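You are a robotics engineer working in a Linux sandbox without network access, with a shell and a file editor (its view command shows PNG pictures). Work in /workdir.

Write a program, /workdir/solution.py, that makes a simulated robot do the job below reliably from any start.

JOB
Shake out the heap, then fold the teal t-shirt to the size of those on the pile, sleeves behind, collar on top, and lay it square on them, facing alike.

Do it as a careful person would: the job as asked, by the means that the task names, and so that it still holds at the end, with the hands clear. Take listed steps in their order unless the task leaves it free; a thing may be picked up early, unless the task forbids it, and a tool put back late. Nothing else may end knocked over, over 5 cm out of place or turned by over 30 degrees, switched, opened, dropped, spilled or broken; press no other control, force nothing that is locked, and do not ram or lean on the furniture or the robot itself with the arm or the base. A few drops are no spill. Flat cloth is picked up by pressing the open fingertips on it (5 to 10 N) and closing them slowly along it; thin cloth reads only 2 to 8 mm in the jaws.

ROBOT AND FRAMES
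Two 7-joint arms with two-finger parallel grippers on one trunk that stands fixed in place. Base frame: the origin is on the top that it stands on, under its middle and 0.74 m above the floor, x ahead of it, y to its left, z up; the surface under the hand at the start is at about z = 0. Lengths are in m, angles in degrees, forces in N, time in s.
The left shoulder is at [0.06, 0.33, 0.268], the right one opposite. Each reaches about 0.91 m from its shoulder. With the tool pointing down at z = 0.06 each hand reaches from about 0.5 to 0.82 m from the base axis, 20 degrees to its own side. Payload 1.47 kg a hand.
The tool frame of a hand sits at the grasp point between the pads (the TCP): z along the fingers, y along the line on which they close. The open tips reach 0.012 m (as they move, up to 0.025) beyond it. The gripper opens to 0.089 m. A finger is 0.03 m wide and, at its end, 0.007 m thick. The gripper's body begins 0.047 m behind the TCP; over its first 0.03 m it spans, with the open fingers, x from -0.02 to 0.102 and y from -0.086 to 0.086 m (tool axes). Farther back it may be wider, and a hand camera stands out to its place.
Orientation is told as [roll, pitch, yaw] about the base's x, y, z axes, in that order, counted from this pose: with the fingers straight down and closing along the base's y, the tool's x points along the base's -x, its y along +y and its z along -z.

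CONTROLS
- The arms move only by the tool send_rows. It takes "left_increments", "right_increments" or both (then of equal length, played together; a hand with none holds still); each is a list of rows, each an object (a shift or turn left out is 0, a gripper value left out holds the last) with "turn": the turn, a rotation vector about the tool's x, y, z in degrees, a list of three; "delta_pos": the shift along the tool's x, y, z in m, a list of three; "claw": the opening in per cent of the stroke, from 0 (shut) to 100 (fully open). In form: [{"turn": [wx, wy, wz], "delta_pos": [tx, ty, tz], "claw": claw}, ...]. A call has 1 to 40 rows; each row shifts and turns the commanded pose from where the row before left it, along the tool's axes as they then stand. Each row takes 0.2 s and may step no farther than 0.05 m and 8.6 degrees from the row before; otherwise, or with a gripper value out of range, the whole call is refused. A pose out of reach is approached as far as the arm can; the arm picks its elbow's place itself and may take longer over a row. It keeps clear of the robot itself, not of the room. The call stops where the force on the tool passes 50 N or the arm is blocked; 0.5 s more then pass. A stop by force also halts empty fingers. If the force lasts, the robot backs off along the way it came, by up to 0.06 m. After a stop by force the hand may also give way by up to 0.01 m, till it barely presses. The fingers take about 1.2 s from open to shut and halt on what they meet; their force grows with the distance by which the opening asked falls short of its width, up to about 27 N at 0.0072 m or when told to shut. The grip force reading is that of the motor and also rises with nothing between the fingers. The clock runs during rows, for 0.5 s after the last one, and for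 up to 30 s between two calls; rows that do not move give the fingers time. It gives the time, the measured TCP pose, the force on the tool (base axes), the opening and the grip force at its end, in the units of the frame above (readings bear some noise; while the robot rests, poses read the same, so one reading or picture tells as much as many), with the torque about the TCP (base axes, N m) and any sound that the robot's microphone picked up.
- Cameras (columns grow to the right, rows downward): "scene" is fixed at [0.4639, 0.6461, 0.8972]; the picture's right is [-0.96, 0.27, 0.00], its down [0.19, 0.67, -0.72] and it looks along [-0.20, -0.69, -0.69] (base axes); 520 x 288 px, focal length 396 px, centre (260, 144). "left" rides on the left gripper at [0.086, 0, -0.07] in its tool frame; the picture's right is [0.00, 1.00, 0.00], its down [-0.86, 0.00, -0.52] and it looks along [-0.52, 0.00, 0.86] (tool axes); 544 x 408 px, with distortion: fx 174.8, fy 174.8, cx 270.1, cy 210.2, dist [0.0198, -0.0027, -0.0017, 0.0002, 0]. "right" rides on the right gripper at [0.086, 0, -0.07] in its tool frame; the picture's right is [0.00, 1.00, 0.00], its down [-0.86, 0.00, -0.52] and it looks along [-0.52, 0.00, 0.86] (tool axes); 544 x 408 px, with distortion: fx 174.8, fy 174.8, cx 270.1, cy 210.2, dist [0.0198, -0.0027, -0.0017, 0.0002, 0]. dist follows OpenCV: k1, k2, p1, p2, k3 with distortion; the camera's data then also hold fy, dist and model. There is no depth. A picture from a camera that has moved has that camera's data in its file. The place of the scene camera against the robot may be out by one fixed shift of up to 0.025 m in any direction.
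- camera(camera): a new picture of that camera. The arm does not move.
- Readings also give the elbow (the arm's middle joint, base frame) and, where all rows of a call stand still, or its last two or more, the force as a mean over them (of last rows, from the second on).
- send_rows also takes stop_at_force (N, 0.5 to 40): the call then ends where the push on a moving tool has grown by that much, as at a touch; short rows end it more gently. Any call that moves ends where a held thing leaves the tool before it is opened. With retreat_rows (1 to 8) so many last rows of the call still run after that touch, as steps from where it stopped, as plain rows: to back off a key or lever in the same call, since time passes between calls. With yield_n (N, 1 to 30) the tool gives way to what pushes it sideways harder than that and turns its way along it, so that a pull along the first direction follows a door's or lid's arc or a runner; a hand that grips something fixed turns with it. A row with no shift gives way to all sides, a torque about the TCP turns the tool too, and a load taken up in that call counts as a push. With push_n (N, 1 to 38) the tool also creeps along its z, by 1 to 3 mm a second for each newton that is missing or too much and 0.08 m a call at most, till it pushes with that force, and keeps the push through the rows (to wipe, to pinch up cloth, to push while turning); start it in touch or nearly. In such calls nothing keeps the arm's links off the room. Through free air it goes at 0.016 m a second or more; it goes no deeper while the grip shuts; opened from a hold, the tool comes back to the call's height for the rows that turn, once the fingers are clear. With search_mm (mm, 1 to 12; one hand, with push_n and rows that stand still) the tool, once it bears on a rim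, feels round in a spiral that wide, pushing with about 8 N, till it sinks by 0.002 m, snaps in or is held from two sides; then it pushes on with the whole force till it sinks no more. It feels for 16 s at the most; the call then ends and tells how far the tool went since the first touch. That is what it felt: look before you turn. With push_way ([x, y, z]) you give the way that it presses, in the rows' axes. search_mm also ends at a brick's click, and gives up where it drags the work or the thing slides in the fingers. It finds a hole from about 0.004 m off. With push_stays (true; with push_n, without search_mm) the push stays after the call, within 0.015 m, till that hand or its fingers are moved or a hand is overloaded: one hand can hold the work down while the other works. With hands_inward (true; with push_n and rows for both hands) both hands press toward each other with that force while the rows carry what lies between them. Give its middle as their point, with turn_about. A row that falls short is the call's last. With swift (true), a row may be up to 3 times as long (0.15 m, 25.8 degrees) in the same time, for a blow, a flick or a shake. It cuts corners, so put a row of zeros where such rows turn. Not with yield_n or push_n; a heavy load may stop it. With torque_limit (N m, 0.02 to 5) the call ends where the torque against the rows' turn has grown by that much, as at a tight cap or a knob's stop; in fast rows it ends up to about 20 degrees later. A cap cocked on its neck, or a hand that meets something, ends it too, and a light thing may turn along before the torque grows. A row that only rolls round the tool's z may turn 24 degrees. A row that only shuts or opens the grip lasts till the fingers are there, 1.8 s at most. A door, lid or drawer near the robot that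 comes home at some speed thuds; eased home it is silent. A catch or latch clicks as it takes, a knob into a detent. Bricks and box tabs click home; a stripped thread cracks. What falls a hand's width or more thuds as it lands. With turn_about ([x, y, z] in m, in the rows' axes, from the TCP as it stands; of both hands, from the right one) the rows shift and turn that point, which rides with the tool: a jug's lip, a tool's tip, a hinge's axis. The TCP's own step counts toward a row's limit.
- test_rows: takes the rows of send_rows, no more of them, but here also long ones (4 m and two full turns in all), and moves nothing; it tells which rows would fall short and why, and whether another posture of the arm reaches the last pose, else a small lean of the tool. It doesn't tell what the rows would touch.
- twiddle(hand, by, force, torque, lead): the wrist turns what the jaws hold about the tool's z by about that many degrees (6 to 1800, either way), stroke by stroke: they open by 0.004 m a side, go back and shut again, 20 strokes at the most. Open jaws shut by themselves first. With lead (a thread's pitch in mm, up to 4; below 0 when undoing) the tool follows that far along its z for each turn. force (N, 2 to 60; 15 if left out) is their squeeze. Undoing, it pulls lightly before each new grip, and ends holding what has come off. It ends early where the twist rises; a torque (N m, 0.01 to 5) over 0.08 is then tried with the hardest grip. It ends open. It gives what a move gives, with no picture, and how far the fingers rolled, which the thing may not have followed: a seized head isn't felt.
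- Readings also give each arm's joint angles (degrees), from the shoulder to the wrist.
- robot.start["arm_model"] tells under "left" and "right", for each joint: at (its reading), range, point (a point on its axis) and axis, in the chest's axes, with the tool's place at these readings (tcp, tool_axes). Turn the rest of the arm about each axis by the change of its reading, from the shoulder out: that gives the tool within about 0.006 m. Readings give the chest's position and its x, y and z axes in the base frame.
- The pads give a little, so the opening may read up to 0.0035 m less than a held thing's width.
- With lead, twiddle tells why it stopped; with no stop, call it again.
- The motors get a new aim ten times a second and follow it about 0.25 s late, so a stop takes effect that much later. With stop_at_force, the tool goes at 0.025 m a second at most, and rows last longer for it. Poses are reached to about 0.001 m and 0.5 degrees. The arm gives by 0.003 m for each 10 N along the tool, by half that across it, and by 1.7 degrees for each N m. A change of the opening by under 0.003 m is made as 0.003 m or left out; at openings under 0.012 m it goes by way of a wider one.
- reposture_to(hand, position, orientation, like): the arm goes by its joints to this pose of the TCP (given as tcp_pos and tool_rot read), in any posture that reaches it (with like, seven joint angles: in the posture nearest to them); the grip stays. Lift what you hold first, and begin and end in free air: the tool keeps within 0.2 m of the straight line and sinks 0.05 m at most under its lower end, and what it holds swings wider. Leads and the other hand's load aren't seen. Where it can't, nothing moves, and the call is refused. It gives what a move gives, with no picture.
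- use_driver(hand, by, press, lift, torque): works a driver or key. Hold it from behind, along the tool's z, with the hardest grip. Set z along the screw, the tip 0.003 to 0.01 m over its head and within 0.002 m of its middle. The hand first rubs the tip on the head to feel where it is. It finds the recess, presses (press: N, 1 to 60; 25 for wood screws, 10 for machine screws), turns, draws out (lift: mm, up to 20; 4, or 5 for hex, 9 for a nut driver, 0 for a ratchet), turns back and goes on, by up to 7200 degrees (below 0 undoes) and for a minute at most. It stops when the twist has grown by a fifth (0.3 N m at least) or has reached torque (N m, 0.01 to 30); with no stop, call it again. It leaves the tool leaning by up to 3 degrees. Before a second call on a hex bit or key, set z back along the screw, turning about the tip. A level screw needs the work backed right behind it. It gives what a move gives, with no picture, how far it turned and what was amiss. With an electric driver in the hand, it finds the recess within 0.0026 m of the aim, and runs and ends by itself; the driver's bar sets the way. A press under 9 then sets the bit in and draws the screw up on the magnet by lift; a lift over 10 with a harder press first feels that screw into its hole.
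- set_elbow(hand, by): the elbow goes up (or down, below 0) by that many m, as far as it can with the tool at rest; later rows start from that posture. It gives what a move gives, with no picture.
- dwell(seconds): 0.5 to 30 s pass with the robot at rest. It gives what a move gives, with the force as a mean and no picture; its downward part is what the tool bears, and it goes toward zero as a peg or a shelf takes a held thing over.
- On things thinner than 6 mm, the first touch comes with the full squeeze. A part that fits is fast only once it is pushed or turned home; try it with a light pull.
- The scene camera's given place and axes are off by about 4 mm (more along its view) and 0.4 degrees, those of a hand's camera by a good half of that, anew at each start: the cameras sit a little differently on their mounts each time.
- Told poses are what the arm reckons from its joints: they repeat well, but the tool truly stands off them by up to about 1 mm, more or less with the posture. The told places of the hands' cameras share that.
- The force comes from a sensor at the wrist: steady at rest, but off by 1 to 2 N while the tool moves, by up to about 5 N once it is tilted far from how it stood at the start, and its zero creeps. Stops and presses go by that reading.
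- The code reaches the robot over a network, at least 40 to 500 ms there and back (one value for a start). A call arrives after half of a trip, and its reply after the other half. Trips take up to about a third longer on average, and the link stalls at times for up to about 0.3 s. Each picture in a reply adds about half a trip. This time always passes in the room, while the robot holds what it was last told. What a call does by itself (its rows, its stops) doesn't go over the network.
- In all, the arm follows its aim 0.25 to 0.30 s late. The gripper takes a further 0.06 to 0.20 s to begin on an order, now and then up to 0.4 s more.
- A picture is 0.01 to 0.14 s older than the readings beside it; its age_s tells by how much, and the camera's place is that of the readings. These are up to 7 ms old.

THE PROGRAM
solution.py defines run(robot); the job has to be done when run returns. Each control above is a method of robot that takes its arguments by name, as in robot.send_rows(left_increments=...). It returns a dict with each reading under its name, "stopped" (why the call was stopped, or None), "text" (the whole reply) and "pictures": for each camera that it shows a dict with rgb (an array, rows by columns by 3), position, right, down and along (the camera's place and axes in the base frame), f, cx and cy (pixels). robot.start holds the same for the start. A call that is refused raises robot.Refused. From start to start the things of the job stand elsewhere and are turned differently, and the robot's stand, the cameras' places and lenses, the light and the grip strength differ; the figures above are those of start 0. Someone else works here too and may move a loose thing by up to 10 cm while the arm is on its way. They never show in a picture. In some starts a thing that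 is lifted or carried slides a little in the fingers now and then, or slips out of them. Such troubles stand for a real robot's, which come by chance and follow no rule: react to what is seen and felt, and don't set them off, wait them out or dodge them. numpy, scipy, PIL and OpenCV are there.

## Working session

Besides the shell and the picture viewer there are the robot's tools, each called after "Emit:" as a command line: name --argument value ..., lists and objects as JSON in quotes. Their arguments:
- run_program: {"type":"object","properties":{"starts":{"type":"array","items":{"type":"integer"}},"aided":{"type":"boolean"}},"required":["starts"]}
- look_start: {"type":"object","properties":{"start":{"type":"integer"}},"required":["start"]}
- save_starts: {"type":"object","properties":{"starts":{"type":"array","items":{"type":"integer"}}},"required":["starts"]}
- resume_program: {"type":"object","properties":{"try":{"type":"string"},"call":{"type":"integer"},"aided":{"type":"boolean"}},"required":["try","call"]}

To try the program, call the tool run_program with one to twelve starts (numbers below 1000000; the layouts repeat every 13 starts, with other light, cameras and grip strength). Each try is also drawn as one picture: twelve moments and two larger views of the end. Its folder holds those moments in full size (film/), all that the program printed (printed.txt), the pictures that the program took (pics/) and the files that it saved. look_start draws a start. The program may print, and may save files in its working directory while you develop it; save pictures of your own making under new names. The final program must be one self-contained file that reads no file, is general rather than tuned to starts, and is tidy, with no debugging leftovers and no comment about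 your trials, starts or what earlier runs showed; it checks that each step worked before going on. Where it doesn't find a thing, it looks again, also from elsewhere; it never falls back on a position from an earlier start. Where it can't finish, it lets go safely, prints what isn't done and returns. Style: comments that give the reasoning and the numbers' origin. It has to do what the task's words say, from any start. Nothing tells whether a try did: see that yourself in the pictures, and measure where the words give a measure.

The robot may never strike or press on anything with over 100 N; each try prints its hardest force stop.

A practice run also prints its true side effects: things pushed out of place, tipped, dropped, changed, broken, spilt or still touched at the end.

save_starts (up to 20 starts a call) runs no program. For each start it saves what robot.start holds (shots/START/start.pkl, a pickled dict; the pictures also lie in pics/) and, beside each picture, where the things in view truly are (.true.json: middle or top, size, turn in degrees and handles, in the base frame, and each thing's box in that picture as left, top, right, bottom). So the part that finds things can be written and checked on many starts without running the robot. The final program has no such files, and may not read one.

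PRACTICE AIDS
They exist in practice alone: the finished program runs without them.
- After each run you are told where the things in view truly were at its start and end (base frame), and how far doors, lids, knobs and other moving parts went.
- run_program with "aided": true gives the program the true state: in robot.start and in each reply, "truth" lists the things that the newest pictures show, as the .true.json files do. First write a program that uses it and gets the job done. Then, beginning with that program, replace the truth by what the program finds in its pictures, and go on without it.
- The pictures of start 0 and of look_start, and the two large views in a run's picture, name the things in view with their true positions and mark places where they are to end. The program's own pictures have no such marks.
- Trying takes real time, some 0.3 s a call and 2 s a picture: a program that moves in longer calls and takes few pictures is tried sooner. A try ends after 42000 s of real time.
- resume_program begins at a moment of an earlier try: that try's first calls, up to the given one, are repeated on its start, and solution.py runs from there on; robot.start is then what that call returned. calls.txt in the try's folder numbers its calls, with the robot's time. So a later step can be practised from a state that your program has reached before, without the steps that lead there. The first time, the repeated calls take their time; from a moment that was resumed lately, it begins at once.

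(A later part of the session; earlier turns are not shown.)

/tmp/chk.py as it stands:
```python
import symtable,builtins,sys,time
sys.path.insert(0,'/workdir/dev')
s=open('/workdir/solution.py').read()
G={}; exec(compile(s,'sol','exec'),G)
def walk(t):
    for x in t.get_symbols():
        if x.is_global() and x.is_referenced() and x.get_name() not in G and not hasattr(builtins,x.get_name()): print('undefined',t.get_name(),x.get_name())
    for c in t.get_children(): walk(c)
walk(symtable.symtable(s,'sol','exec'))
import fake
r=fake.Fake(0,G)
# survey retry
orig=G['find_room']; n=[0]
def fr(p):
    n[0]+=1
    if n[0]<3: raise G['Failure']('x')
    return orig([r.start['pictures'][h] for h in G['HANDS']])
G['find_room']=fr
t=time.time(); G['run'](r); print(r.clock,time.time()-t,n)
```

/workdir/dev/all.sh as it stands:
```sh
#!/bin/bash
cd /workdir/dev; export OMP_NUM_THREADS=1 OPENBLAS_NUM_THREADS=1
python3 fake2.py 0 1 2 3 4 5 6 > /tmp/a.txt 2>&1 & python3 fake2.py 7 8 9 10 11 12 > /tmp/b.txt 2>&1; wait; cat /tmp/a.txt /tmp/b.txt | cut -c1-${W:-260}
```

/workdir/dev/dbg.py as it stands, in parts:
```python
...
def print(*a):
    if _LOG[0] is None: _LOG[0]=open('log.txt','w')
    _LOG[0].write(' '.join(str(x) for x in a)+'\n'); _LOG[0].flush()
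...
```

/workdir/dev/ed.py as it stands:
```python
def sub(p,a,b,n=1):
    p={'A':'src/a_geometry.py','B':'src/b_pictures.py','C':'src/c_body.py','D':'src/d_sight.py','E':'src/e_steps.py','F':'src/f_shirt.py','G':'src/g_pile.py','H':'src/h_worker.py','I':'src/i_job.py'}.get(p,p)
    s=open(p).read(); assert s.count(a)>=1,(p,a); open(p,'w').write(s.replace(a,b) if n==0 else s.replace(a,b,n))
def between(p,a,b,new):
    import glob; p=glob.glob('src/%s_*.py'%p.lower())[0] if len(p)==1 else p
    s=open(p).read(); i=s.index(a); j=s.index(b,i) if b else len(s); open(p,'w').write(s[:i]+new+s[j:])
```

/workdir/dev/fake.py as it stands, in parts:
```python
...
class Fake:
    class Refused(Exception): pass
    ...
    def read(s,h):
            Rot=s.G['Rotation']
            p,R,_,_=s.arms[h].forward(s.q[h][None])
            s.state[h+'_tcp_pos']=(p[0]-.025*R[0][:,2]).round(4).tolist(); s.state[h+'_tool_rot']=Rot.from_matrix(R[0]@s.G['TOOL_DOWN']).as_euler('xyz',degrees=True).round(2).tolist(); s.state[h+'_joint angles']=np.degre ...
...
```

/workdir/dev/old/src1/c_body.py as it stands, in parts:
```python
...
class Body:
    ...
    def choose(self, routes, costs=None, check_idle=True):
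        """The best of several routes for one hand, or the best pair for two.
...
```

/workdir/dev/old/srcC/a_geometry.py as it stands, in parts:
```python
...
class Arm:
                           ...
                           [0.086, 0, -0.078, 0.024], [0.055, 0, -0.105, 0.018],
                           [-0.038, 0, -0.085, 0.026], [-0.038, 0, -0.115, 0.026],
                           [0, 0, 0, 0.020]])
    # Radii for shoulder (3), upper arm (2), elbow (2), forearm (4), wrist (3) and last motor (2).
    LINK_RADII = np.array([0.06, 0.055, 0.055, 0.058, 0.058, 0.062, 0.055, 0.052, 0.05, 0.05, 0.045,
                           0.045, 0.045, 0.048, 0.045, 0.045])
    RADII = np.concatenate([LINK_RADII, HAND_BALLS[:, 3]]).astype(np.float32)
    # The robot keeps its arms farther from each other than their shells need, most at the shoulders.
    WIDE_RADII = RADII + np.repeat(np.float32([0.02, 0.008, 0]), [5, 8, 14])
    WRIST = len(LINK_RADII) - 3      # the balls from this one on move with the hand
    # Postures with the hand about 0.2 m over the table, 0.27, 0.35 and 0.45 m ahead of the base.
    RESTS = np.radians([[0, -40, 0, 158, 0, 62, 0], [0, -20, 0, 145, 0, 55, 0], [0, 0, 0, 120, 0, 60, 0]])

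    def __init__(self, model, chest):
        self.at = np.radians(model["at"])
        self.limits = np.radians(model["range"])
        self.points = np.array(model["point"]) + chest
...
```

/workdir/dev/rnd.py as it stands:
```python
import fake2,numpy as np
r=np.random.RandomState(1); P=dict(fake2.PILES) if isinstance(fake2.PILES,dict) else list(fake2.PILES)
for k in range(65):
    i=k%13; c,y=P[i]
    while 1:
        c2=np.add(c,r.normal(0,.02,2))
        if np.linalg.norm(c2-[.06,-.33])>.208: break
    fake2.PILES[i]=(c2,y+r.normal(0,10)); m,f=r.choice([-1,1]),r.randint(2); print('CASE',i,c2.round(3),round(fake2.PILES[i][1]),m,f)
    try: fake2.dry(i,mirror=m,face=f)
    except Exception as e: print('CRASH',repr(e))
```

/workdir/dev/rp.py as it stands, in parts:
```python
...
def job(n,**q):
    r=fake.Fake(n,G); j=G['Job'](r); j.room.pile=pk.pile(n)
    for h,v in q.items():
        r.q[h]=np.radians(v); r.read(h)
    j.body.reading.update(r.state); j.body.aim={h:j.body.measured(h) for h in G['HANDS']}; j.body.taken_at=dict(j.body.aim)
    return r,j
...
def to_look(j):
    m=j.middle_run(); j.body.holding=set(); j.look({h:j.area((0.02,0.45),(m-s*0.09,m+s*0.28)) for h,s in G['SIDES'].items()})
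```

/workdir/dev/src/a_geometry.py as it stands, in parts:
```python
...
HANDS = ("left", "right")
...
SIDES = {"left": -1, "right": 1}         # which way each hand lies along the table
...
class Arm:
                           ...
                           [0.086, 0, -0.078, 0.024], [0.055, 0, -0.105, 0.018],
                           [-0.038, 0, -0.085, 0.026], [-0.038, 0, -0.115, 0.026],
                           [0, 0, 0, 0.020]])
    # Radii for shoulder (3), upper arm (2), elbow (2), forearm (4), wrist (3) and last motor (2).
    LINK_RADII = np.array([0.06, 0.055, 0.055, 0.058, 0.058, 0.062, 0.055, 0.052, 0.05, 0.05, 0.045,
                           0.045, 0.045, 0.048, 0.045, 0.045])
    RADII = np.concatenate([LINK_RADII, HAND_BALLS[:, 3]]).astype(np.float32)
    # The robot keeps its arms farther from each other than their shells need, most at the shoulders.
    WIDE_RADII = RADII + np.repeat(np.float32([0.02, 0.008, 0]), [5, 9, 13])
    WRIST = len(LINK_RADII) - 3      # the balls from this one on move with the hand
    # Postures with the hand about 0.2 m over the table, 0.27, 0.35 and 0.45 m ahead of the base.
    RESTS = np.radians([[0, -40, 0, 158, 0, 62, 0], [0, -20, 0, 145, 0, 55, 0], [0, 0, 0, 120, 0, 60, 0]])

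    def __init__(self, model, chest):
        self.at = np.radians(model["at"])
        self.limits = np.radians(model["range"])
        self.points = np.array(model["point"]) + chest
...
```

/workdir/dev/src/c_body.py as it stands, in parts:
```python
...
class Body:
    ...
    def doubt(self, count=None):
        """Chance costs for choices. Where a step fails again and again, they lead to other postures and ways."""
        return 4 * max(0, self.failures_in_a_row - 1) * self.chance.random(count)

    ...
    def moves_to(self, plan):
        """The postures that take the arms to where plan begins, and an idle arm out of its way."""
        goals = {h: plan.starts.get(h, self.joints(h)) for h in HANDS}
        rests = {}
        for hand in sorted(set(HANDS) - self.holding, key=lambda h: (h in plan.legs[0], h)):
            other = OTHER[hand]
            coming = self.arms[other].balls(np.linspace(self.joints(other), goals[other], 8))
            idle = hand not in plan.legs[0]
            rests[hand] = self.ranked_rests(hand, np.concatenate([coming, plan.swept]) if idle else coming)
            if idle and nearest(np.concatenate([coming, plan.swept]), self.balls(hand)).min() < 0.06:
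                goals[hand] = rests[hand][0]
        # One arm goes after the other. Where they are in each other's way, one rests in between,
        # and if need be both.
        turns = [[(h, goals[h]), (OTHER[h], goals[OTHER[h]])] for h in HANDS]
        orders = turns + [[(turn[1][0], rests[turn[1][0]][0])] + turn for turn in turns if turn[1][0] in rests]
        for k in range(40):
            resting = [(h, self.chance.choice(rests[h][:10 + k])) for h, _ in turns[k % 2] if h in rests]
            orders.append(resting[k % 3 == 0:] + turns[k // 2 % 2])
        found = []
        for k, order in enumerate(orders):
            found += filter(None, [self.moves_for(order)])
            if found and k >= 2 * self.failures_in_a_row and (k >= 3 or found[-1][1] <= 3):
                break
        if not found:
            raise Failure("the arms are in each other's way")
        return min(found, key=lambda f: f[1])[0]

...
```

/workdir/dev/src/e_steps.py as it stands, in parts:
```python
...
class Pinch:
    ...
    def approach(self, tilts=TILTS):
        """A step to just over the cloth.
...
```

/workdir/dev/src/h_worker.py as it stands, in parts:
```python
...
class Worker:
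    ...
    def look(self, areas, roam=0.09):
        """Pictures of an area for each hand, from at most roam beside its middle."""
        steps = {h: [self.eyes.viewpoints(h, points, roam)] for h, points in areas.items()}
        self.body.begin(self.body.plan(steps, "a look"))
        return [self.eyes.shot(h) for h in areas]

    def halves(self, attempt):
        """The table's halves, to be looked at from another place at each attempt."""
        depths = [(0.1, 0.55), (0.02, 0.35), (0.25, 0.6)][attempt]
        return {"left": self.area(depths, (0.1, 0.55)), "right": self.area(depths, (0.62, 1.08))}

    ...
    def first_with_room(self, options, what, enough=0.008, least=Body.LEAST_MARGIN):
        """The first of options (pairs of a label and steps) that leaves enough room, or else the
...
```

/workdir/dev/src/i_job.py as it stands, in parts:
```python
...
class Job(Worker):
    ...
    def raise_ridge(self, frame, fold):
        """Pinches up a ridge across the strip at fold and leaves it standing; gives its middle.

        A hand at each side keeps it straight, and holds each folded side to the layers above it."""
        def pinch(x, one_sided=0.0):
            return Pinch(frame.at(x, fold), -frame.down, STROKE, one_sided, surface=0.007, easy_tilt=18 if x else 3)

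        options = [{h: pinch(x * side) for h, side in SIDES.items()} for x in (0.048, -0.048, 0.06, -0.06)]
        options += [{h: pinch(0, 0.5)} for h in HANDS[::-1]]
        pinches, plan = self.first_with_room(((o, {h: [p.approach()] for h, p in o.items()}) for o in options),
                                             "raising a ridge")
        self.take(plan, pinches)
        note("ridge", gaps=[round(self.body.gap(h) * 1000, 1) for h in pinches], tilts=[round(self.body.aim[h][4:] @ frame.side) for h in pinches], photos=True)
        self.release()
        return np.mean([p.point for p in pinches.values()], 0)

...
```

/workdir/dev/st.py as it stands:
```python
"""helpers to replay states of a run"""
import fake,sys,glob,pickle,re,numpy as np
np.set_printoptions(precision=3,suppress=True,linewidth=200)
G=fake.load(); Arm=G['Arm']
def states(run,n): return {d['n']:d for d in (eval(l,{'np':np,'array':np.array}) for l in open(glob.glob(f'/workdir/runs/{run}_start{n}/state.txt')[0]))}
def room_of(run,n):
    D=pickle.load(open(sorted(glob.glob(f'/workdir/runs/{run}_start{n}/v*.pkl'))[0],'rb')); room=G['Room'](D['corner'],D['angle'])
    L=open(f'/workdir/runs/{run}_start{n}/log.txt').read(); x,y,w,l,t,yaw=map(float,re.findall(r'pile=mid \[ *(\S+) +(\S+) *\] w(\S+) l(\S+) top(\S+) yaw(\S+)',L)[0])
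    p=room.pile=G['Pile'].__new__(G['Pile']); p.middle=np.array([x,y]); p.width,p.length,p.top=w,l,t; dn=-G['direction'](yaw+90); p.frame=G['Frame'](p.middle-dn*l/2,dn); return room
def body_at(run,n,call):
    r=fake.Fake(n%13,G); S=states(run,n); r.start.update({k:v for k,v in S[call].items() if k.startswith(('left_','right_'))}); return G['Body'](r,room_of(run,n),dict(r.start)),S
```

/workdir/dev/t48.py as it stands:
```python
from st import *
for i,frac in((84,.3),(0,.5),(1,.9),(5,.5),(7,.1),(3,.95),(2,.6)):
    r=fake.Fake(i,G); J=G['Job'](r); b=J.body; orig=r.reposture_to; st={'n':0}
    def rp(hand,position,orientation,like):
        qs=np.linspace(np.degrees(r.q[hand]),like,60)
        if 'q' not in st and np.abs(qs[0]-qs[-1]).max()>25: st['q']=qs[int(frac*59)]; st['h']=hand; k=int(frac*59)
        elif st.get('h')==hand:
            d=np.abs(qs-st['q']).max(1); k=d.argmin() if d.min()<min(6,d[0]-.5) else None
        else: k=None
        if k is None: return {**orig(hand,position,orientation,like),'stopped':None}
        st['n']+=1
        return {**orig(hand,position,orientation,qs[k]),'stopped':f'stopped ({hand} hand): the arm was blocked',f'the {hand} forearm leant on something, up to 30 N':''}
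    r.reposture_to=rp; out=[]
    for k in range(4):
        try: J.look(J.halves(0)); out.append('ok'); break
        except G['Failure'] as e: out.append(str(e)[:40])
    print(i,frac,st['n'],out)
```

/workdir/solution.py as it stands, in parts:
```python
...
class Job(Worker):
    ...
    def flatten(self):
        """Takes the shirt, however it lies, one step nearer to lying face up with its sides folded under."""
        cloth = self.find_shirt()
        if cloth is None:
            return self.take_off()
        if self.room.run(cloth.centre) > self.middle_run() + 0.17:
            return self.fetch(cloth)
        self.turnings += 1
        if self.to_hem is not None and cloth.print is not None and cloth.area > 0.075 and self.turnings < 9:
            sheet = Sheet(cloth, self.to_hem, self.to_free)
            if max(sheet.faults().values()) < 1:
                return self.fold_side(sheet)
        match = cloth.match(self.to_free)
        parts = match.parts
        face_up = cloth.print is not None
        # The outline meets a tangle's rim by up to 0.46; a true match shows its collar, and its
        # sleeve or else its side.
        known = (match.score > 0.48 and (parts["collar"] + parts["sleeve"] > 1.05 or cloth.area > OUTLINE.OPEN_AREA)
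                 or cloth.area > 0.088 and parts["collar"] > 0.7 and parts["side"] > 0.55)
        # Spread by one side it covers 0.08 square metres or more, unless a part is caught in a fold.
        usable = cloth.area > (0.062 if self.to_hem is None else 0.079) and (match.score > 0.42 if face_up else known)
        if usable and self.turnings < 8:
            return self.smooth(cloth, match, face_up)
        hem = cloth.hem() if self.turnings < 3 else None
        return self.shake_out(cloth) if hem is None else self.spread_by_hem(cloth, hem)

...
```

View /workdir/dev/m.png

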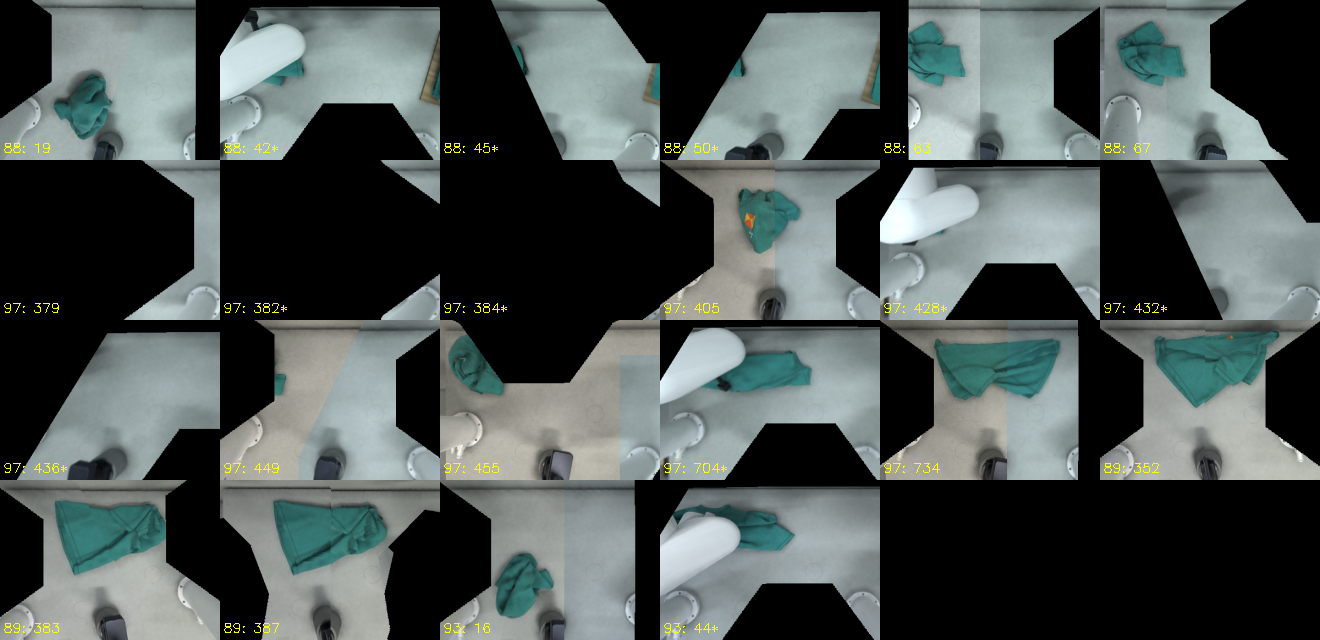

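```bash
cd /workdir/dev; grep -n "match(\|spread(" fake2.py first.py t48.py rnd.py | head; cat fake2.py | head -70; (time PK=1 W=200 ./all.sh) 2>&1 | tail -20
```

```text
"""dry run of the whole job: kinematics + a paper-folding stand-in for the cloth"""
import sys,os,fake,pickle,time,glob,json,numpy as np,cv2
R=pickle.load(open('/workdir/dev/rooms.pkl','rb'))
PILES=pickle.load(open('/workdir/dev/piles.pkl','rb'))
def dry(i,variant={},verbose=False,shift=(0,0),mirror=int(os.environ.get('M',0)),face=int(os.environ.get('FACE',1))):
    os.makedirs('/tmp/fk',exist_ok=True); os.chdir('/tmp/fk'); t0=time.process_time()
    G=fake.load(''.join(open('/workdir/dev/'+f).read() for f in ['dbg.py','why.py'])); log=[]; G['print']=lambda *a:log.append(' '.join(map(str,a)))
    G.setdefault('V',{}).update(variant); r=fake.Fake(i,G); room=G['Room'](R[i]['corner'],R[i]['angle']); P=room.place; F=G['Frame']; d=G['direction']
    c,yaw=PILES[i]; c=np.add(c,shift); pf=F(c,-d(yaw+90)); box=lambda f,w,l,y=0:f.at(np.array([-1,1,1,-1])*w/2,np.array([-1,-1,1,1])*l/2+y)
    H=np.array([p[1:] for p in G['Outline'].HALF]); full=np.vstack([H,(H*[-1,1])[::-1]])
    st={'poly':[np.array([c[:2] for c in [t for t in R[i]['T'].values() if t['name']=='teal t-shirt'][0]['corners']])],'sides':0}
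    def render(p):
        im=np.full(p['rgb'].shape,150,np.uint8)
        def paint(poly,z,col):
            dense=np.concatenate([np.linspace(poly[k-1],poly[k],8) for k in range(len(poly))]); u,v,_=G['project'](p,np.column_stack([dense,np.full(len(dense),z)]))
            if ((np.column_stack([dense,np.full(len(dense),z)])-p['position'])@p['along']).min()>0.03: cv2.fillPoly(im,[np.clip(np.stack([u,v],1),-3000,3000).round().astype(np.int32)],col)
        paint(box(pf,.224,.27),.008,(150,110,70))
        for poly in st['poly']: paint(poly,.003,(35,125,115))
        if st.get('print') is not None: paint(box(F(st['print'],[1,0]),.04,.04),.003,(240,150,30))
        for z in (.012,.025,.038): paint(box(pf,.186,.222),z,(35,125,115))
        if not st['poly']: paint(box(F(pf.origin+st['off'],d(G['heading'](pf.down)+500*st['off'])),.184,.224),.07,(40,145,130))
        paint(box(pf,.045,.045,.025),.045 if st['poly'] else .08,(240,150,30))
        return im
    r.render=render; L=G['Logged'](r); note=G['note']
    def hook(tag,**kw):
        b=L.job.body
        mid=L.job.middle_run() if L.job.room.pile else 0
        if tag=='trailed': st['poly']=[np.array([P(p[0],p[1]+mid-.39) for p in[(.14,.1),(.08,.4),(.16,.53),(.22,.4)]])]; st['n']=0; st['print']=None
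        HEM=int(os.environ.get('HEM',0))
        if tag=='spread' and HEM and 'hem' not in st:
            m=mirror or (1 if i%2 else -1)
            pts=[(.37,-.15),(.37,.15),(.12,.16),(.05,.24),(.05,-.24),(.12,-.16)] if HEM==1 else [(.05,-.22*m),(.29,-.04*m),(.05,.22*m)]
            st['poly']=[np.array([P(a,mid+b) for a,b in pts])]; st['hem']=st['poly'][0][:2]
        elif tag=='spread' and HEM and st['hem'] is not None:
            st['hem']=None; st['n']=1; f=F((b.aim['left']+b.aim['right'])[:2]/2+.4*room.ahead,d(room.angle+180+3*(mirror or 1))); st['poly']=[f.at(*full.T)]; st['print']=f.at(0,.135) if face else None
        elif tag=='spread' and HEM and st['n']==1 and not os.environ.get('ALL'): raise SystemExit('ok')
        elif tag=='spread':
            m=mirror or (1 if i%2 else -1); a,e=(b.aim[h][:2] for h in (('left','right') if m==1 else ('right','left')))
            st['n']+=1; up=face or st['n']>1; k=kw['lay']
            if st['n']==1:
                A,E=np.array([-.225*m,.11]),np.array([.14*m,.405]); f=F([0,0],[0,1]); ang=G['heading'](e-a)-G['heading'](f.at(*E)-f.at(*A)); f=F([0,0],d(90+ang)); f=F((a+e)/2-f.at(*(A+E)/2),f.down)
                pts=np.vstack([H[:11]*[m,1],(H[:7]*[-m,1])[::-1]])
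            elif k=='second': f=st['f']; pts=full.copy(); pts[:,0]=np.clip(pts[:,0],-.088,.088)
            else:
                g=int(k[4:]); x=.12 if st['n']==2 else .088
                dn=-room.left*m; f=F(a-.05*dn-g*x*room.ahead,dn); pts=full.copy(); pts[:,0]=g*m*np.maximum(g*m*pts[:,0],-x)
            st['poly']=[f.at(*pts.T)]; st['f']=f; st['print']=f.at(0,.135) if up else None
        if tag=='on pile':
            st['poly']=[]; st['print']=None; st['off']=.012
            if os.environ.get('REDO') and not st.get('redone'): st['redone']=1
        if tag=='spread' and kw['lay']=='second' and os.environ.get('REDO') and not st.get('refolded'): st['bad']=.04; st['refolded']=1
        if tag=='nudged': st['off']/=3
        if tag=='stroked' and st.get('redone')==1: st['bad']=.045; st['redone']=2
        if tag=='fetched': st['poly']=[np.array([P(p[0],p[1]+mid-.39) for p in[(.14,.3),(.08,.4),(.16,.53),(.26,.4)]])]
        if tag=='FAILED': raise SystemExit(str(kw['why']))
        kw.pop('view',None) if tag!='bad pile' else 0; note(tag,**kw)
    G['note']=hook; G['Cloth'].hem=lambda c:st.get('hem'); G['collar_place']=lambda v,f:np.array([st.pop('bad',0),.01])
    try: L.job=G['Job'](L); L.job.run(); res='ok'
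    except (G['Failure'],G['Unfinished'],SystemExit) as f: res='ok' if str(f)=='ok' else 'FAIL '+str(f)
    plans=[l.split('what=')[1].replace('margin=','').replace('cost=','').split(' cpu')[0].split() for l in log if l.startswith('    plan')]
    c=[p for p in plans if p[0]=='carrying']; plans=[p for p in plans if p[0]!='carrying' and p[1]!='look' and (p[0]=='smoothing' or not os.environ.get('END'))]+sorted(c,key=lambda p:float(p[-1]))[:3]
    print(i,res,'t',L.clock,'rep',getattr(r,'reposts',0),'cpu',round(time.process_time()-t0),' '.join('%s:%d/%d'%((p[0] if len(p[0])>3 else p[1])[:4],float(p[-2])*1000,float(p[-1])) for p in plans),flush=True)
    print('    ',[l.split('leans=')[1].replace(' ','') for l in log if 'leans=' in l][:1]) if os.environ.get('SITE') else 0
    if os.environ.get('PK'): print('\n'.join([l for l in log if l.startswith(('On the','A step'))][-3:]))
    if verbose: print('\n'.join(log))
    elif res!='ok': print('\n'.join([l for l in log if 'WHY' in l][-2:])[:700])
if __name__=='__main__':
    var=eval('dict(%s)'%os.environ.get('V',''))
    D={'VARIANTS':{}}
    if os.environ.get('VF'): exec(open(os.environ['VF']).read(),D)
5 ok t 331.4 rep 82 cpu 29 lift:26/6 hold:3/12 layi:3/8 hold:5/28 layi:22/11 hold:30/12 layi:29/8 fold:26/7 rais:-28/144 rais:-8/128 rais:-33/155 rais:-10/131 rais:30/1 smoo:8/7 smoo:7/11 smoo:-5/226 
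On the pile: 0.186 by 0.226 m; as shares of the limits: size 0.20, sticking out 0.10, roundness -0.60, collar 0.00, wrinkles 0.00, place 0.22.
6 ok t 287.8 rep 52 cpu 18 lift:15/10 hold:9/25 layi:15/11 hold:13/34 layi:24/17 hold:7/22 layi:7/10 fold:13/23 rais:9/12 smoo:30/1 smoo:30/1 smoo:30/2 smoo:30/4 smoo:10/4 smoo:12/4 smoo:30/1 smoo:30/
On the pile: 0.189 by 0.228 m; as shares of the limits: size 0.14, sticking out 0.12, roundness -0.54, collar 0.00, wrinkles 0.00, place 0.24.
7 ok t 290.0 rep 56 cpu 17 lift:21/13 hold:6/16 layi:6/12 hold:14/24 layi:21/8 hold:8/14 layi:8/10 fold:29/8 rais:-24/142 rais:-8/129 rais:-28/152 rais:-10/132 rais:30/0 smoo:21/1 smoo:17/3 smoo:20/6 
On the pile: 0.186 by 0.227 m; as shares of the limits: size 0.24, sticking out 0.09, roundness -0.61, collar 0.00, wrinkles 0.00, place 0.28.
8 ok t 291.8 rep 50 cpu 16 lift:25/9 hold:9/19 layi:9/13 hold:11/26 layi:22/13 hold:25/15 layi:25/8 fold:30/14 rais:-22/135 rais:-21/136 rais:-22/136 rais:-22/136 rais:30/1 smoo:30/2 smoo:30/3 smoo:25
On the pile: 0.189 by 0.228 m; as shares of the limits: size 0.19, sticking out 0.10, roundness -0.57, collar 0.00, wrinkles 0.00, place 0.19.
9 ok t 298.4 rep 54 cpu 18 lift:19/21 hold:19/15 layi:6/7 hold:13/27 layi:22/16 hold:9/19 layi:9/9 fold:9/22 rais:-8/126 rais:9/11 smoo:30/2 smoo:30/3 smoo:30/4 smoo:19/8 smoo:12/4 smoo:12/8 smoo:27/2
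On the pile: 0.187 by 0.227 m; as shares of the limits: size 0.18, sticking out 0.07, roundness -0.60, collar 0.00, wrinkles 0.00, place 0.24.
10 ok t 294.6 rep 53 cpu 21 lift:6/23 lift:6/22 lift:15/16 hold:12/21 layi:14/12 hold:2/29 layi:15/15 hold:9/20 layi:9/9 fold:20/18 rais:9/11 smoo:30/1 smoo:30/1 smoo:30/3 smoo:28/5 smoo:10/4 smoo:12/
On the pile: 0.188 by 0.229 m; as shares of the limits: size 0.18, sticking out 0.08, roundness -0.61, collar 0.00, wrinkles 0.00, place 0.23.
11 ok t 294.8 rep 50 cpu 16 lift:18/12 hold:4/24 layi:11/14 hold:13/34 layi:21/16 hold:8/21 layi:8/10 fold:21/22 rais:9/12 smoo:22/8 smoo:15/9 smoo:30/3 smoo:23/9 smoo:12/11 smoo:12/12 smoo:25/7 smoo:
On the pile: 0.188 by 0.228 m; as shares of the limits: size 0.13, sticking out 0.10, roundness -0.56, collar 0.00, wrinkles 0.00, place 0.24.
12 ok t 289.9 rep 51 cpu 17 lift:16/15 hold:5/26 layi:5/16 hold:3/30 layi:18/15 hold:10/19 layi:10/9 fold:23/18 rais:9/11 smoo:30/2 smoo:30/2 smoo:30/2 smoo:28/4 smoo:12/4 smoo:12/6 smoo:30/2 smoo:30/
On the pile: 0.188 by 0.228 m; as shares of the limits: size 0.18, sticking out 0.13, roundness -0.55, collar 0.00, wrinkles 0.00, place 0.32.

real	2m11.284s
user	3m47.854s
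sys	0m5.961s
```

```bash
cd /workdir/dev; f(){ cat /tmp/a.txt /tmp/b.txt | grep -v '^On' | awk '{s=$1" "$2; for(i=3;i<=NF;i++) if($i~/^(rais|fold|carr)/) s=s" "$i; print s}'; }; f > /tmp/new.txt; sed -i 's/\[5, 9, 13\]/[5, 8, 14]/' src/a_geometry.py; W=10 ./all.sh >/dev/null; f > /tmp/old.txt;  sed -i 's/\[5, 8, 14\]/[5, 9, 13]/' src/a_geometry.py; paste -d'\n' /tmp/old.txt /tmp/new.txt
```

```text
0 ok fold:5/20 rais:-22/135 rais:10/11 carr:2/21 carr:5/39
0 ok fold:5/20 rais:-22/135 rais:10/11 carr:2/21 carr:5/39
1 ok fold:30/8 rais:10/19 carr:11/16 carr:8/59
1 ok fold:30/8 rais:4/19 rais:-42/165 rais:-21/146 rais:-43/169 rais:28/64 carr:11/15 carr:4/64
2 ok fold:26/16 rais:-8/125 rais:9/11 carr:2/24 carr:18/29
2 ok fold:26/16 rais:-8/125 rais:9/12 carr:2/24 carr:18/29
3 ok fold:3/21 rais:-1/123 rais:9/11 carr:9/19
3 ok fold:3/21 rais:-1/123 rais:9/11 carr:9/19
4 ok fold:11/24 rais:-22/137 rais:10/12 carr:3/18
4 ok fold:11/24 rais:-22/137 rais:10/12 carr:3/18
5 ok fold:26/7 rais:-28/144 rais:-8/128 rais:-33/155 rais:-10/131 rais:30/1 carr:9/11 carr:-2/292
5 ok fold:26/7 rais:-28/144 rais:-8/128 rais:-33/155 rais:-10/131 rais:30/1 carr:9/11 carr:-2/292
6 ok fold:13/23 rais:9/12 carr:30/14 carr:13/21
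6 ok fold:13/23 rais:9/12 carr:30/14 carr:13/21
7 ok fold:29/8 rais:-24/142 rais:-8/129 rais:-28/152 rais:-10/132 rais:30/0 carr:2/29 carr:-12/127
7 ok fold:29/8 rais:-24/142 rais:-8/129 rais:-28/152 rais:-10/132 rais:30/0 carr:2/29 carr:-12/127
8 ok fold:30/14 rais:-22/135 rais:-21/136 rais:-22/136 rais:-22/136 rais:30/1 carr:20/21 carr:17/31 carr:-7/249
8 ok fold:30/14 rais:-22/135 rais:-21/136 rais:-22/136 rais:-22/136 rais:30/1 carr:20/21 carr:17/31 carr:-7/249
9 ok fold:9/22 rais:-8/126 rais:9/10 carr:17/25 carr:11/73
9 ok fold:9/22 rais:-8/126 rais:9/11 carr:17/25 carr:11/73
10 ok fold:20/18 rais:9/11 carr:29/13 carr:25/22
10 ok fold:20/18 rais:9/11 carr:29/13 carr:25/22
11 ok fold:21/22 rais:9/12 carr:4/26
11 ok fold:21/22 rais:9/12 carr:4/26
12 ok fold:23/18 rais:9/11 carr:22/12 carr:12/23
12 ok fold:23/18 rais:9/11 carr:22/12 carr:12/23
```

```bash
cd /workdir/dev; python3 - <<'E'
from ed import *
sub('I','''        options = [{h: pinch(x * side) for h, side in SIDES.items()} for x in (0.048, -0.048, 0.06, -0.06)]
        options += [{h: pinch(0, 0.5)} for h in HANDS[::-1]]
        pinches, plan = self.first_with_room(((o, {h: [p.approach()] for h, p in o.items()}) for o in options),
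                                             "raising a ridge")
''','''        def choose(options, **room):
            return self.first_with_room(((o, {h: [p.approach()] for h, p in o.items()}) for o in options),
                                        "raising a ridge", **room)

        try:
            pinches, plan = choose([{h: pinch(x * side) for h, side in SIDES.items()}
                                    for x in (0.048, -0.048, 0.06, -0.06)], least=0.008)
        except Failure:
            # Where two hands have no room side by side, the one that can stand more upright does it.
            pinches, plan = choose([{h: pinch(0, 0.5)} for h in HANDS], enough=np.inf)
''')
E
f(){ cat /tmp/a.txt /tmp/b.txt | grep -v '^On' | awk '{s=$1" "$2; for(i=3;i<=NF;i++) if($i~/^(rais|carr)/) s=s" "$i; print s}'; }
M=1 W=10 ./all.sh >/dev/null; f | cut -c1-150; REDO=1 W=60 ./all.sh
```

```text
0 ok rais:10/11 carr:8/20
1 ok rais:4/19 rais:-42/165 rais:-21/146 rais:-43/169 rais:28/6 rais:28/64 carr:11/15 carr:4/65
2 ok rais:8/12 carr:11/23
3 ok rais:-1/123 rais:9/11 carr:9/19
4 ok rais:9/12 carr:6/21
5 ok rais:-28/144 rais:-8/128 rais:-33/155 rais:-10/131 rais:30/4 rais:30/1 carr:9/11 carr:-2/292
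6 ok rais:-1/120 rais:10/11 carr:23/19
7 ok rais:-24/142 rais:-8/129 rais:-28/152 rais:-10/132 rais:30/5 rais:30/0 carr:2/29 carr:-12/127
8 ok rais:-1/117 rais:-8/119 rais:-7/125 rais:-22/136 rais:30/0 rais:30/2 carr:18/32 carr:0/139
9 ok rais:-8/126 rais:9/11 carr:17/25 carr:11/73
10 ok rais:-22/136 rais:9/11 carr:17/21
11 ok rais:9/12 carr:4/26
12 ok rais:-21/137 rais:10/10 carr:23/14
0 ok t 641.9 rep 124 cpu 49 lift:26/6 hold:8/18 layi:11/10 h
1 ok t 615.4 rep 119 cpu 42 lift:30/8 hold:16/8 layi:16/5 ho
2 ok t 607.4 rep 106 cpu 43 lift:17/10 hold:9/18 layi:9/11 h
3 ok t 622.1 rep 114 cpu 43 lift:16/14 hold:14/22 layi:14/9 
4 ok t 663.0 rep 126 cpu 40 lift:9/36 hold:6/21 layi:21/12 h
5 ok t 669.9 rep 150 cpu 64 lift:26/6 hold:3/12 layi:3/8 hol
6 ok t 621.6 rep 114 cpu 47 lift:15/10 hold:9/25 layi:15/11 
7 ok t 604.6 rep 108 cpu 40 lift:21/13 hold:6/16 layi:6/12 h
8 ok t 608.9 rep 106 cpu 42 lift:25/9 hold:9/19 layi:9/13 ho
9 ok t 628.4 rep 112 cpu 41 lift:19/21 hold:19/15 layi:6/7 h
10 ok t 612.5 rep 108 cpu 52 lift:6/23 lift:6/22 lift:15/16 
11 ok t 630.3 rep 110 cpu 38 lift:18/12 hold:4/24 layi:11/14
12 ok t 624.4 rep 116 cpu 46 lift:16/15 hold:5/26 layi:5/16 
```

```bash
cd /workdir/dev; HEM=1 W=170 ./all.sh; HEM=1 FACE=0 W=40 ./all.sh | tr '\n' '|'; M=-1 W=30 ./all.sh | tr '\n' '|'; head -12 first.py; head -20 t48.py
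```

```text
0 ok t 123.2 rep 21 cpu 13 lift:26/6 hold:8/18 layi:11/10 hold:6/46 layi:3/17 hold:8/29 hold:7/40 hold:19/30 layi:19/16
1 ok t 121.7 rep 23 cpu 15 lift:30/8 hold:16/8 layi:16/5 hold:7/28 layi:6/8 hold:7/36 hold:18/38 layi:29/11
2 ok t 117.8 rep 19 cpu 12 lift:17/10 hold:9/18 layi:9/11 hold:18/42 layi:20/15 hold:14/23 layi:14/8
3 ok t 118.0 rep 24 cpu 12 lift:16/14 hold:14/22 layi:14/9 hold:6/43 layi:8/18 hold:11/25 layi:11/8
4 ok t 123.6 rep 21 cpu 11 lift:9/36 hold:6/21 layi:21/12 hold:8/46 layi:6/16 hold:14/31 layi:15/10
5 ok t 113.1 rep 23 cpu 17 lift:26/6 hold:3/12 layi:3/8 hold:4/23 layi:4/12 hold:6/17 hold:2/39 hold:16/21 layi:22/10
6 ok t 118.2 rep 23 cpu 16 lift:15/10 hold:9/25 layi:15/11 hold:12/44 layi:12/16 hold:4/47 hold:3/47 hold:4/42 hold:12/32 layi:13/11
7 ok t 115.4 rep 23 cpu 38 lift:21/13 hold:6/16 layi:6/12 hold:9/20 layi:9/7 hold:10/20 hold:7/35 hold:2/135 hold:2/133 hold:2/134 hold:2/134 hold:2/133 hold:2/132 hold:2
8 ok t 112.1 rep 19 cpu 9 lift:25/9 hold:9/19 layi:9/13 hold:21/36 layi:22/14 hold:15/22 layi:24/8
9 ok t 125.7 rep 26 cpu 15 lift:19/21 hold:19/15 layi:6/7 hold:6/45 layi:17/18 hold:16/52 layi:5/26
10 ok t 120.0 rep 23 cpu 15 lift:6/23 lift:6/22 lift:15/16 hold:12/21 layi:14/12 hold:6/45 layi:7/17 hold:10/26 layi:10/8
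11 ok t 119.0 rep 19 cpu 10 lift:18/12 hold:4/24 layi:11/14 hold:10/45 layi:11/16 hold:12/32 layi:13/11
12 ok t 121.4 rep 20 cpu 11 lift:16/15 hold:5/26 layi:5/16 hold:6/45 layi:18/17 hold:3/31 hold:15/39 layi:11/22
0 ok t 124.7 rep 20 cpu 10 lift:26/6 hol|1 ok t 123.2 rep 22 cpu 34 lift:30/8 hol|2 ok t 114.8 rep 17 cpu 16 lift:17/10 ho|3 ok t 118.1 rep 21 cpu 17 lift:16/14 ho|4 ok t 123.6 rep 19 cpu 10 lift:9/36 hol|5 ok t 115.2 rep 22 cpu 13 lift:26/6 hol|6 ok t 120.6 rep 24 cpu 33 lift:15/10 ho|7 ok t 115.6 rep 21 cpu 11 lift:21/13 ho|8 ok t 114.5 rep 19 cpu 9 lift:25/9 hold|9 ok t 125.2 rep 24 cpu 13 lift:19/21 ho|10 ok t 124.0 rep 24 cpu 18 lift:6/23 li|11 ok t 117.2 rep 21 cpu 15 lift:18/12 h|12 ok t 120.6 rep 21 cpu 15 lift:16/15 h|0 ok t 301.3 rep 55 cpu 18 lif|1 ok t 302.9 rep 60 cpu 19 lif|2 ok t 293.5 rep 50 cpu 17 lif|3 ok t 285.6 rep 50 cpu 17 lif|4 ok t 316.1 rep 60 cpu 16 lif|5 ok t 321.1 rep 76 cpu 30 lif|6 ok t 287.8 rep 52 cpu 19 lif|7 ok t 296.1 rep 57 cpu 20 lif|8 ok t 292.9 rep 50 cpu 16 lif|9 ok t 305.6 rep 54 cpu 20 lif|10 ok t 294.6 rep 53 cpu 20 li|11 ok t 298.9 rep 53 cpu 17 li|12 ok t 289.9 rep 51 cpu 17 li|"""first.py: clearance of the first moves from the shelf as it is thought to be, for all saved starts"""
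from st import *
import os,time
res=[]; t0=time.time(); nm=0
for i in sorted(map(int,os.listdir('../shots'))):
    r=fake.Fake(i,G)
    try: J=G['Job'](r)
    except G['Failure'] as e: print(i,'survey',e); continue
    if r.clock: print(i,'looked again')
    b=J.body; room=J.room
    try:
        plan=b.plan({h:[J.eyes.viewpoints(h,p,0.09)] for h,p in J.halves(0).items()},'x'); moves=b.moves_to(plan)
from st import *
for i,frac in((84,.3),(0,.5),(1,.9),(5,.5),(7,.1),(3,.95),(2,.6)):
    r=fake.Fake(i,G); J=G['Job'](r); b=J.body; orig=r.reposture_to; st={'n':0}
    def rp(hand,position,orientation,like):
        qs=np.linspace(np.degrees(r.q[hand]),like,60)
        if 'q' not in st and np.abs(qs[0]-qs[-1]).max()>25: st['q']=qs[int(frac*59)]; st['h']=hand; k=int(frac*59)
        elif st.get('h')==hand:
            d=np.abs(qs-st['q']).max(1); k=d.argmin() if d.min()<min(6,d[0]-.5) else None
        else: k=None
        if k is None: return {**orig(hand,position,orientation,like),'stopped':None}
        st['n']+=1
        return {**orig(hand,position,orientation,qs[k]),'stopped':f'stopped ({hand} hand): the arm was blocked',f'the {hand} forearm leant on something, up to 30 N':''}
    r.reposture_to=rp; out=[]
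    for k in range(4):
        try: J.look(J.halves(0)); out.append('ok'); break
        except G['Failure'] as e: out.append(str(e)[:40])
    print(i,frac,st['n'],out)
```

```bash
cd /workdir/dev; cat > t57.py <<'E'
"""a robot that refuses one region of postures for good: does the program get past it?"""
from rp import *
for n in (93,92,84,86,88,89,79):
    r,j=job(n); b=j.body; R,S=r.reposture_to,r.send_rows; to_look(j); bad={h:r.q[h].copy() for h in r.q}; j.look(j.halves(1))
    def guard(f,refuse):
        def g(**kw):
            q0=dict(r.q); out=f(**kw)
            for h in q0:
                if np.abs(r.q[h]-bad[h]).max()<min(.35,np.abs(q0[h]-bad[h]).max()-1e-3):
                    r.q[h]=q0[h]; r.read(h)
                    if refuse: raise r.Refused('no way')
            return {**r.state,'pictures':{}}
        return g
    r.reposture_to,r.send_rows=guard(R,1),guard(S,0); out=[]
    for k in range(12):
        try: to_look(j); out.append('ok'); break
        except G['Failure'] as e: out.append(str(e)[4:20]); b.failures_in_a_row+=1
    print(n,out)
E
python3 t57.py; python3 t48.py | grep -v '^At'; python3 first.py | tail -4 | cut -c1-300; python3 final.py; python3 /tmp/chk.py 2>&1 | tail -3
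```

```text
93 ['ok']
92 ['left hand fell s', 'left hand fell s', 'ok']
84 ['ok']
86 ['ok']
88 ['ok']
89 ['ok']
79 ['left hand fell s', 'left hand fell s', 'left hand fell s', 'ok']
84 0.3 1 ['stopped (left hand): the arm was blocked', 'ok']
0 0.5 1 ['stopped (left hand): the arm was blocked', 'ok']
1 0.9 1 ['stopped (right hand): the arm was blocke', 'ok']
5 0.5 1 ['stopped (left hand): the arm was blocked', 'ok']
7 0.1 1 ['stopped (left hand): the arm was blocked', 'ok']
3 0.95 1 ['stopped (right hand): the arm was blocke', 'ok']
2 0.6 1 ['stopped (left hand): the arm was blocked', 'ok']
327 2 left true 21 (ball 9, from 26) model -2 (ball 8 from 0)
moves 351 cpu 97.63521695137024
2294 lines
A step failed at 580 s: the arms are in each other's way.
Not done: the shirt could not be folded and laid on the pile.
579.8959907519578 194.53335809707642 [3]
```

```bash
cd /workdir/dev; python3 - <<'E'
from ed import *
sub('C','4 * max(0, self.failures_in_a_row - 1) *','4 * np.clip(self.failures_in_a_row - 1, 0, 3) *')
sub('C','k >= 2 * self.failures_in_a_row and','k >= min(2 * self.failures_in_a_row, 8) and')
sub('I','''        self.turnings += 1
        if self.to_hem''','''        self.turnings += 1
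        # A shirt that lies flat is given more turnings than one that does not, before all begins anew.
        if self.to_hem''')
E
python3 t57.py; python3 final.py; python3 /tmp/chk.py 2>&1 | cut -d: -f2 | sort | uniq -c; cp ../solution.py old/solD.py; grep -n -i "note(\|trial\|start [0-9]\|batch\|debug\|open(" ../solution.py | head
```

```text
93 ['ok']
92 ['left hand fell s', 'left hand fell s', 'ok']
84 ['ok']
86 ['ok']
88 ['ok']
89 ['ok']
79 ['left hand fell s', 'left hand fell s', 'left hand fell s', 'ok']
2295 lines
     25  the pile was not found.
      1  the shirt could not be folded and laid on the pile.
      1 495.73719311993347 30.870676040649414 [3]
      1 undefined top front
      1 undefined top hand
      1 undefined top middle
      1 undefined top self
      1 undefined top width
```

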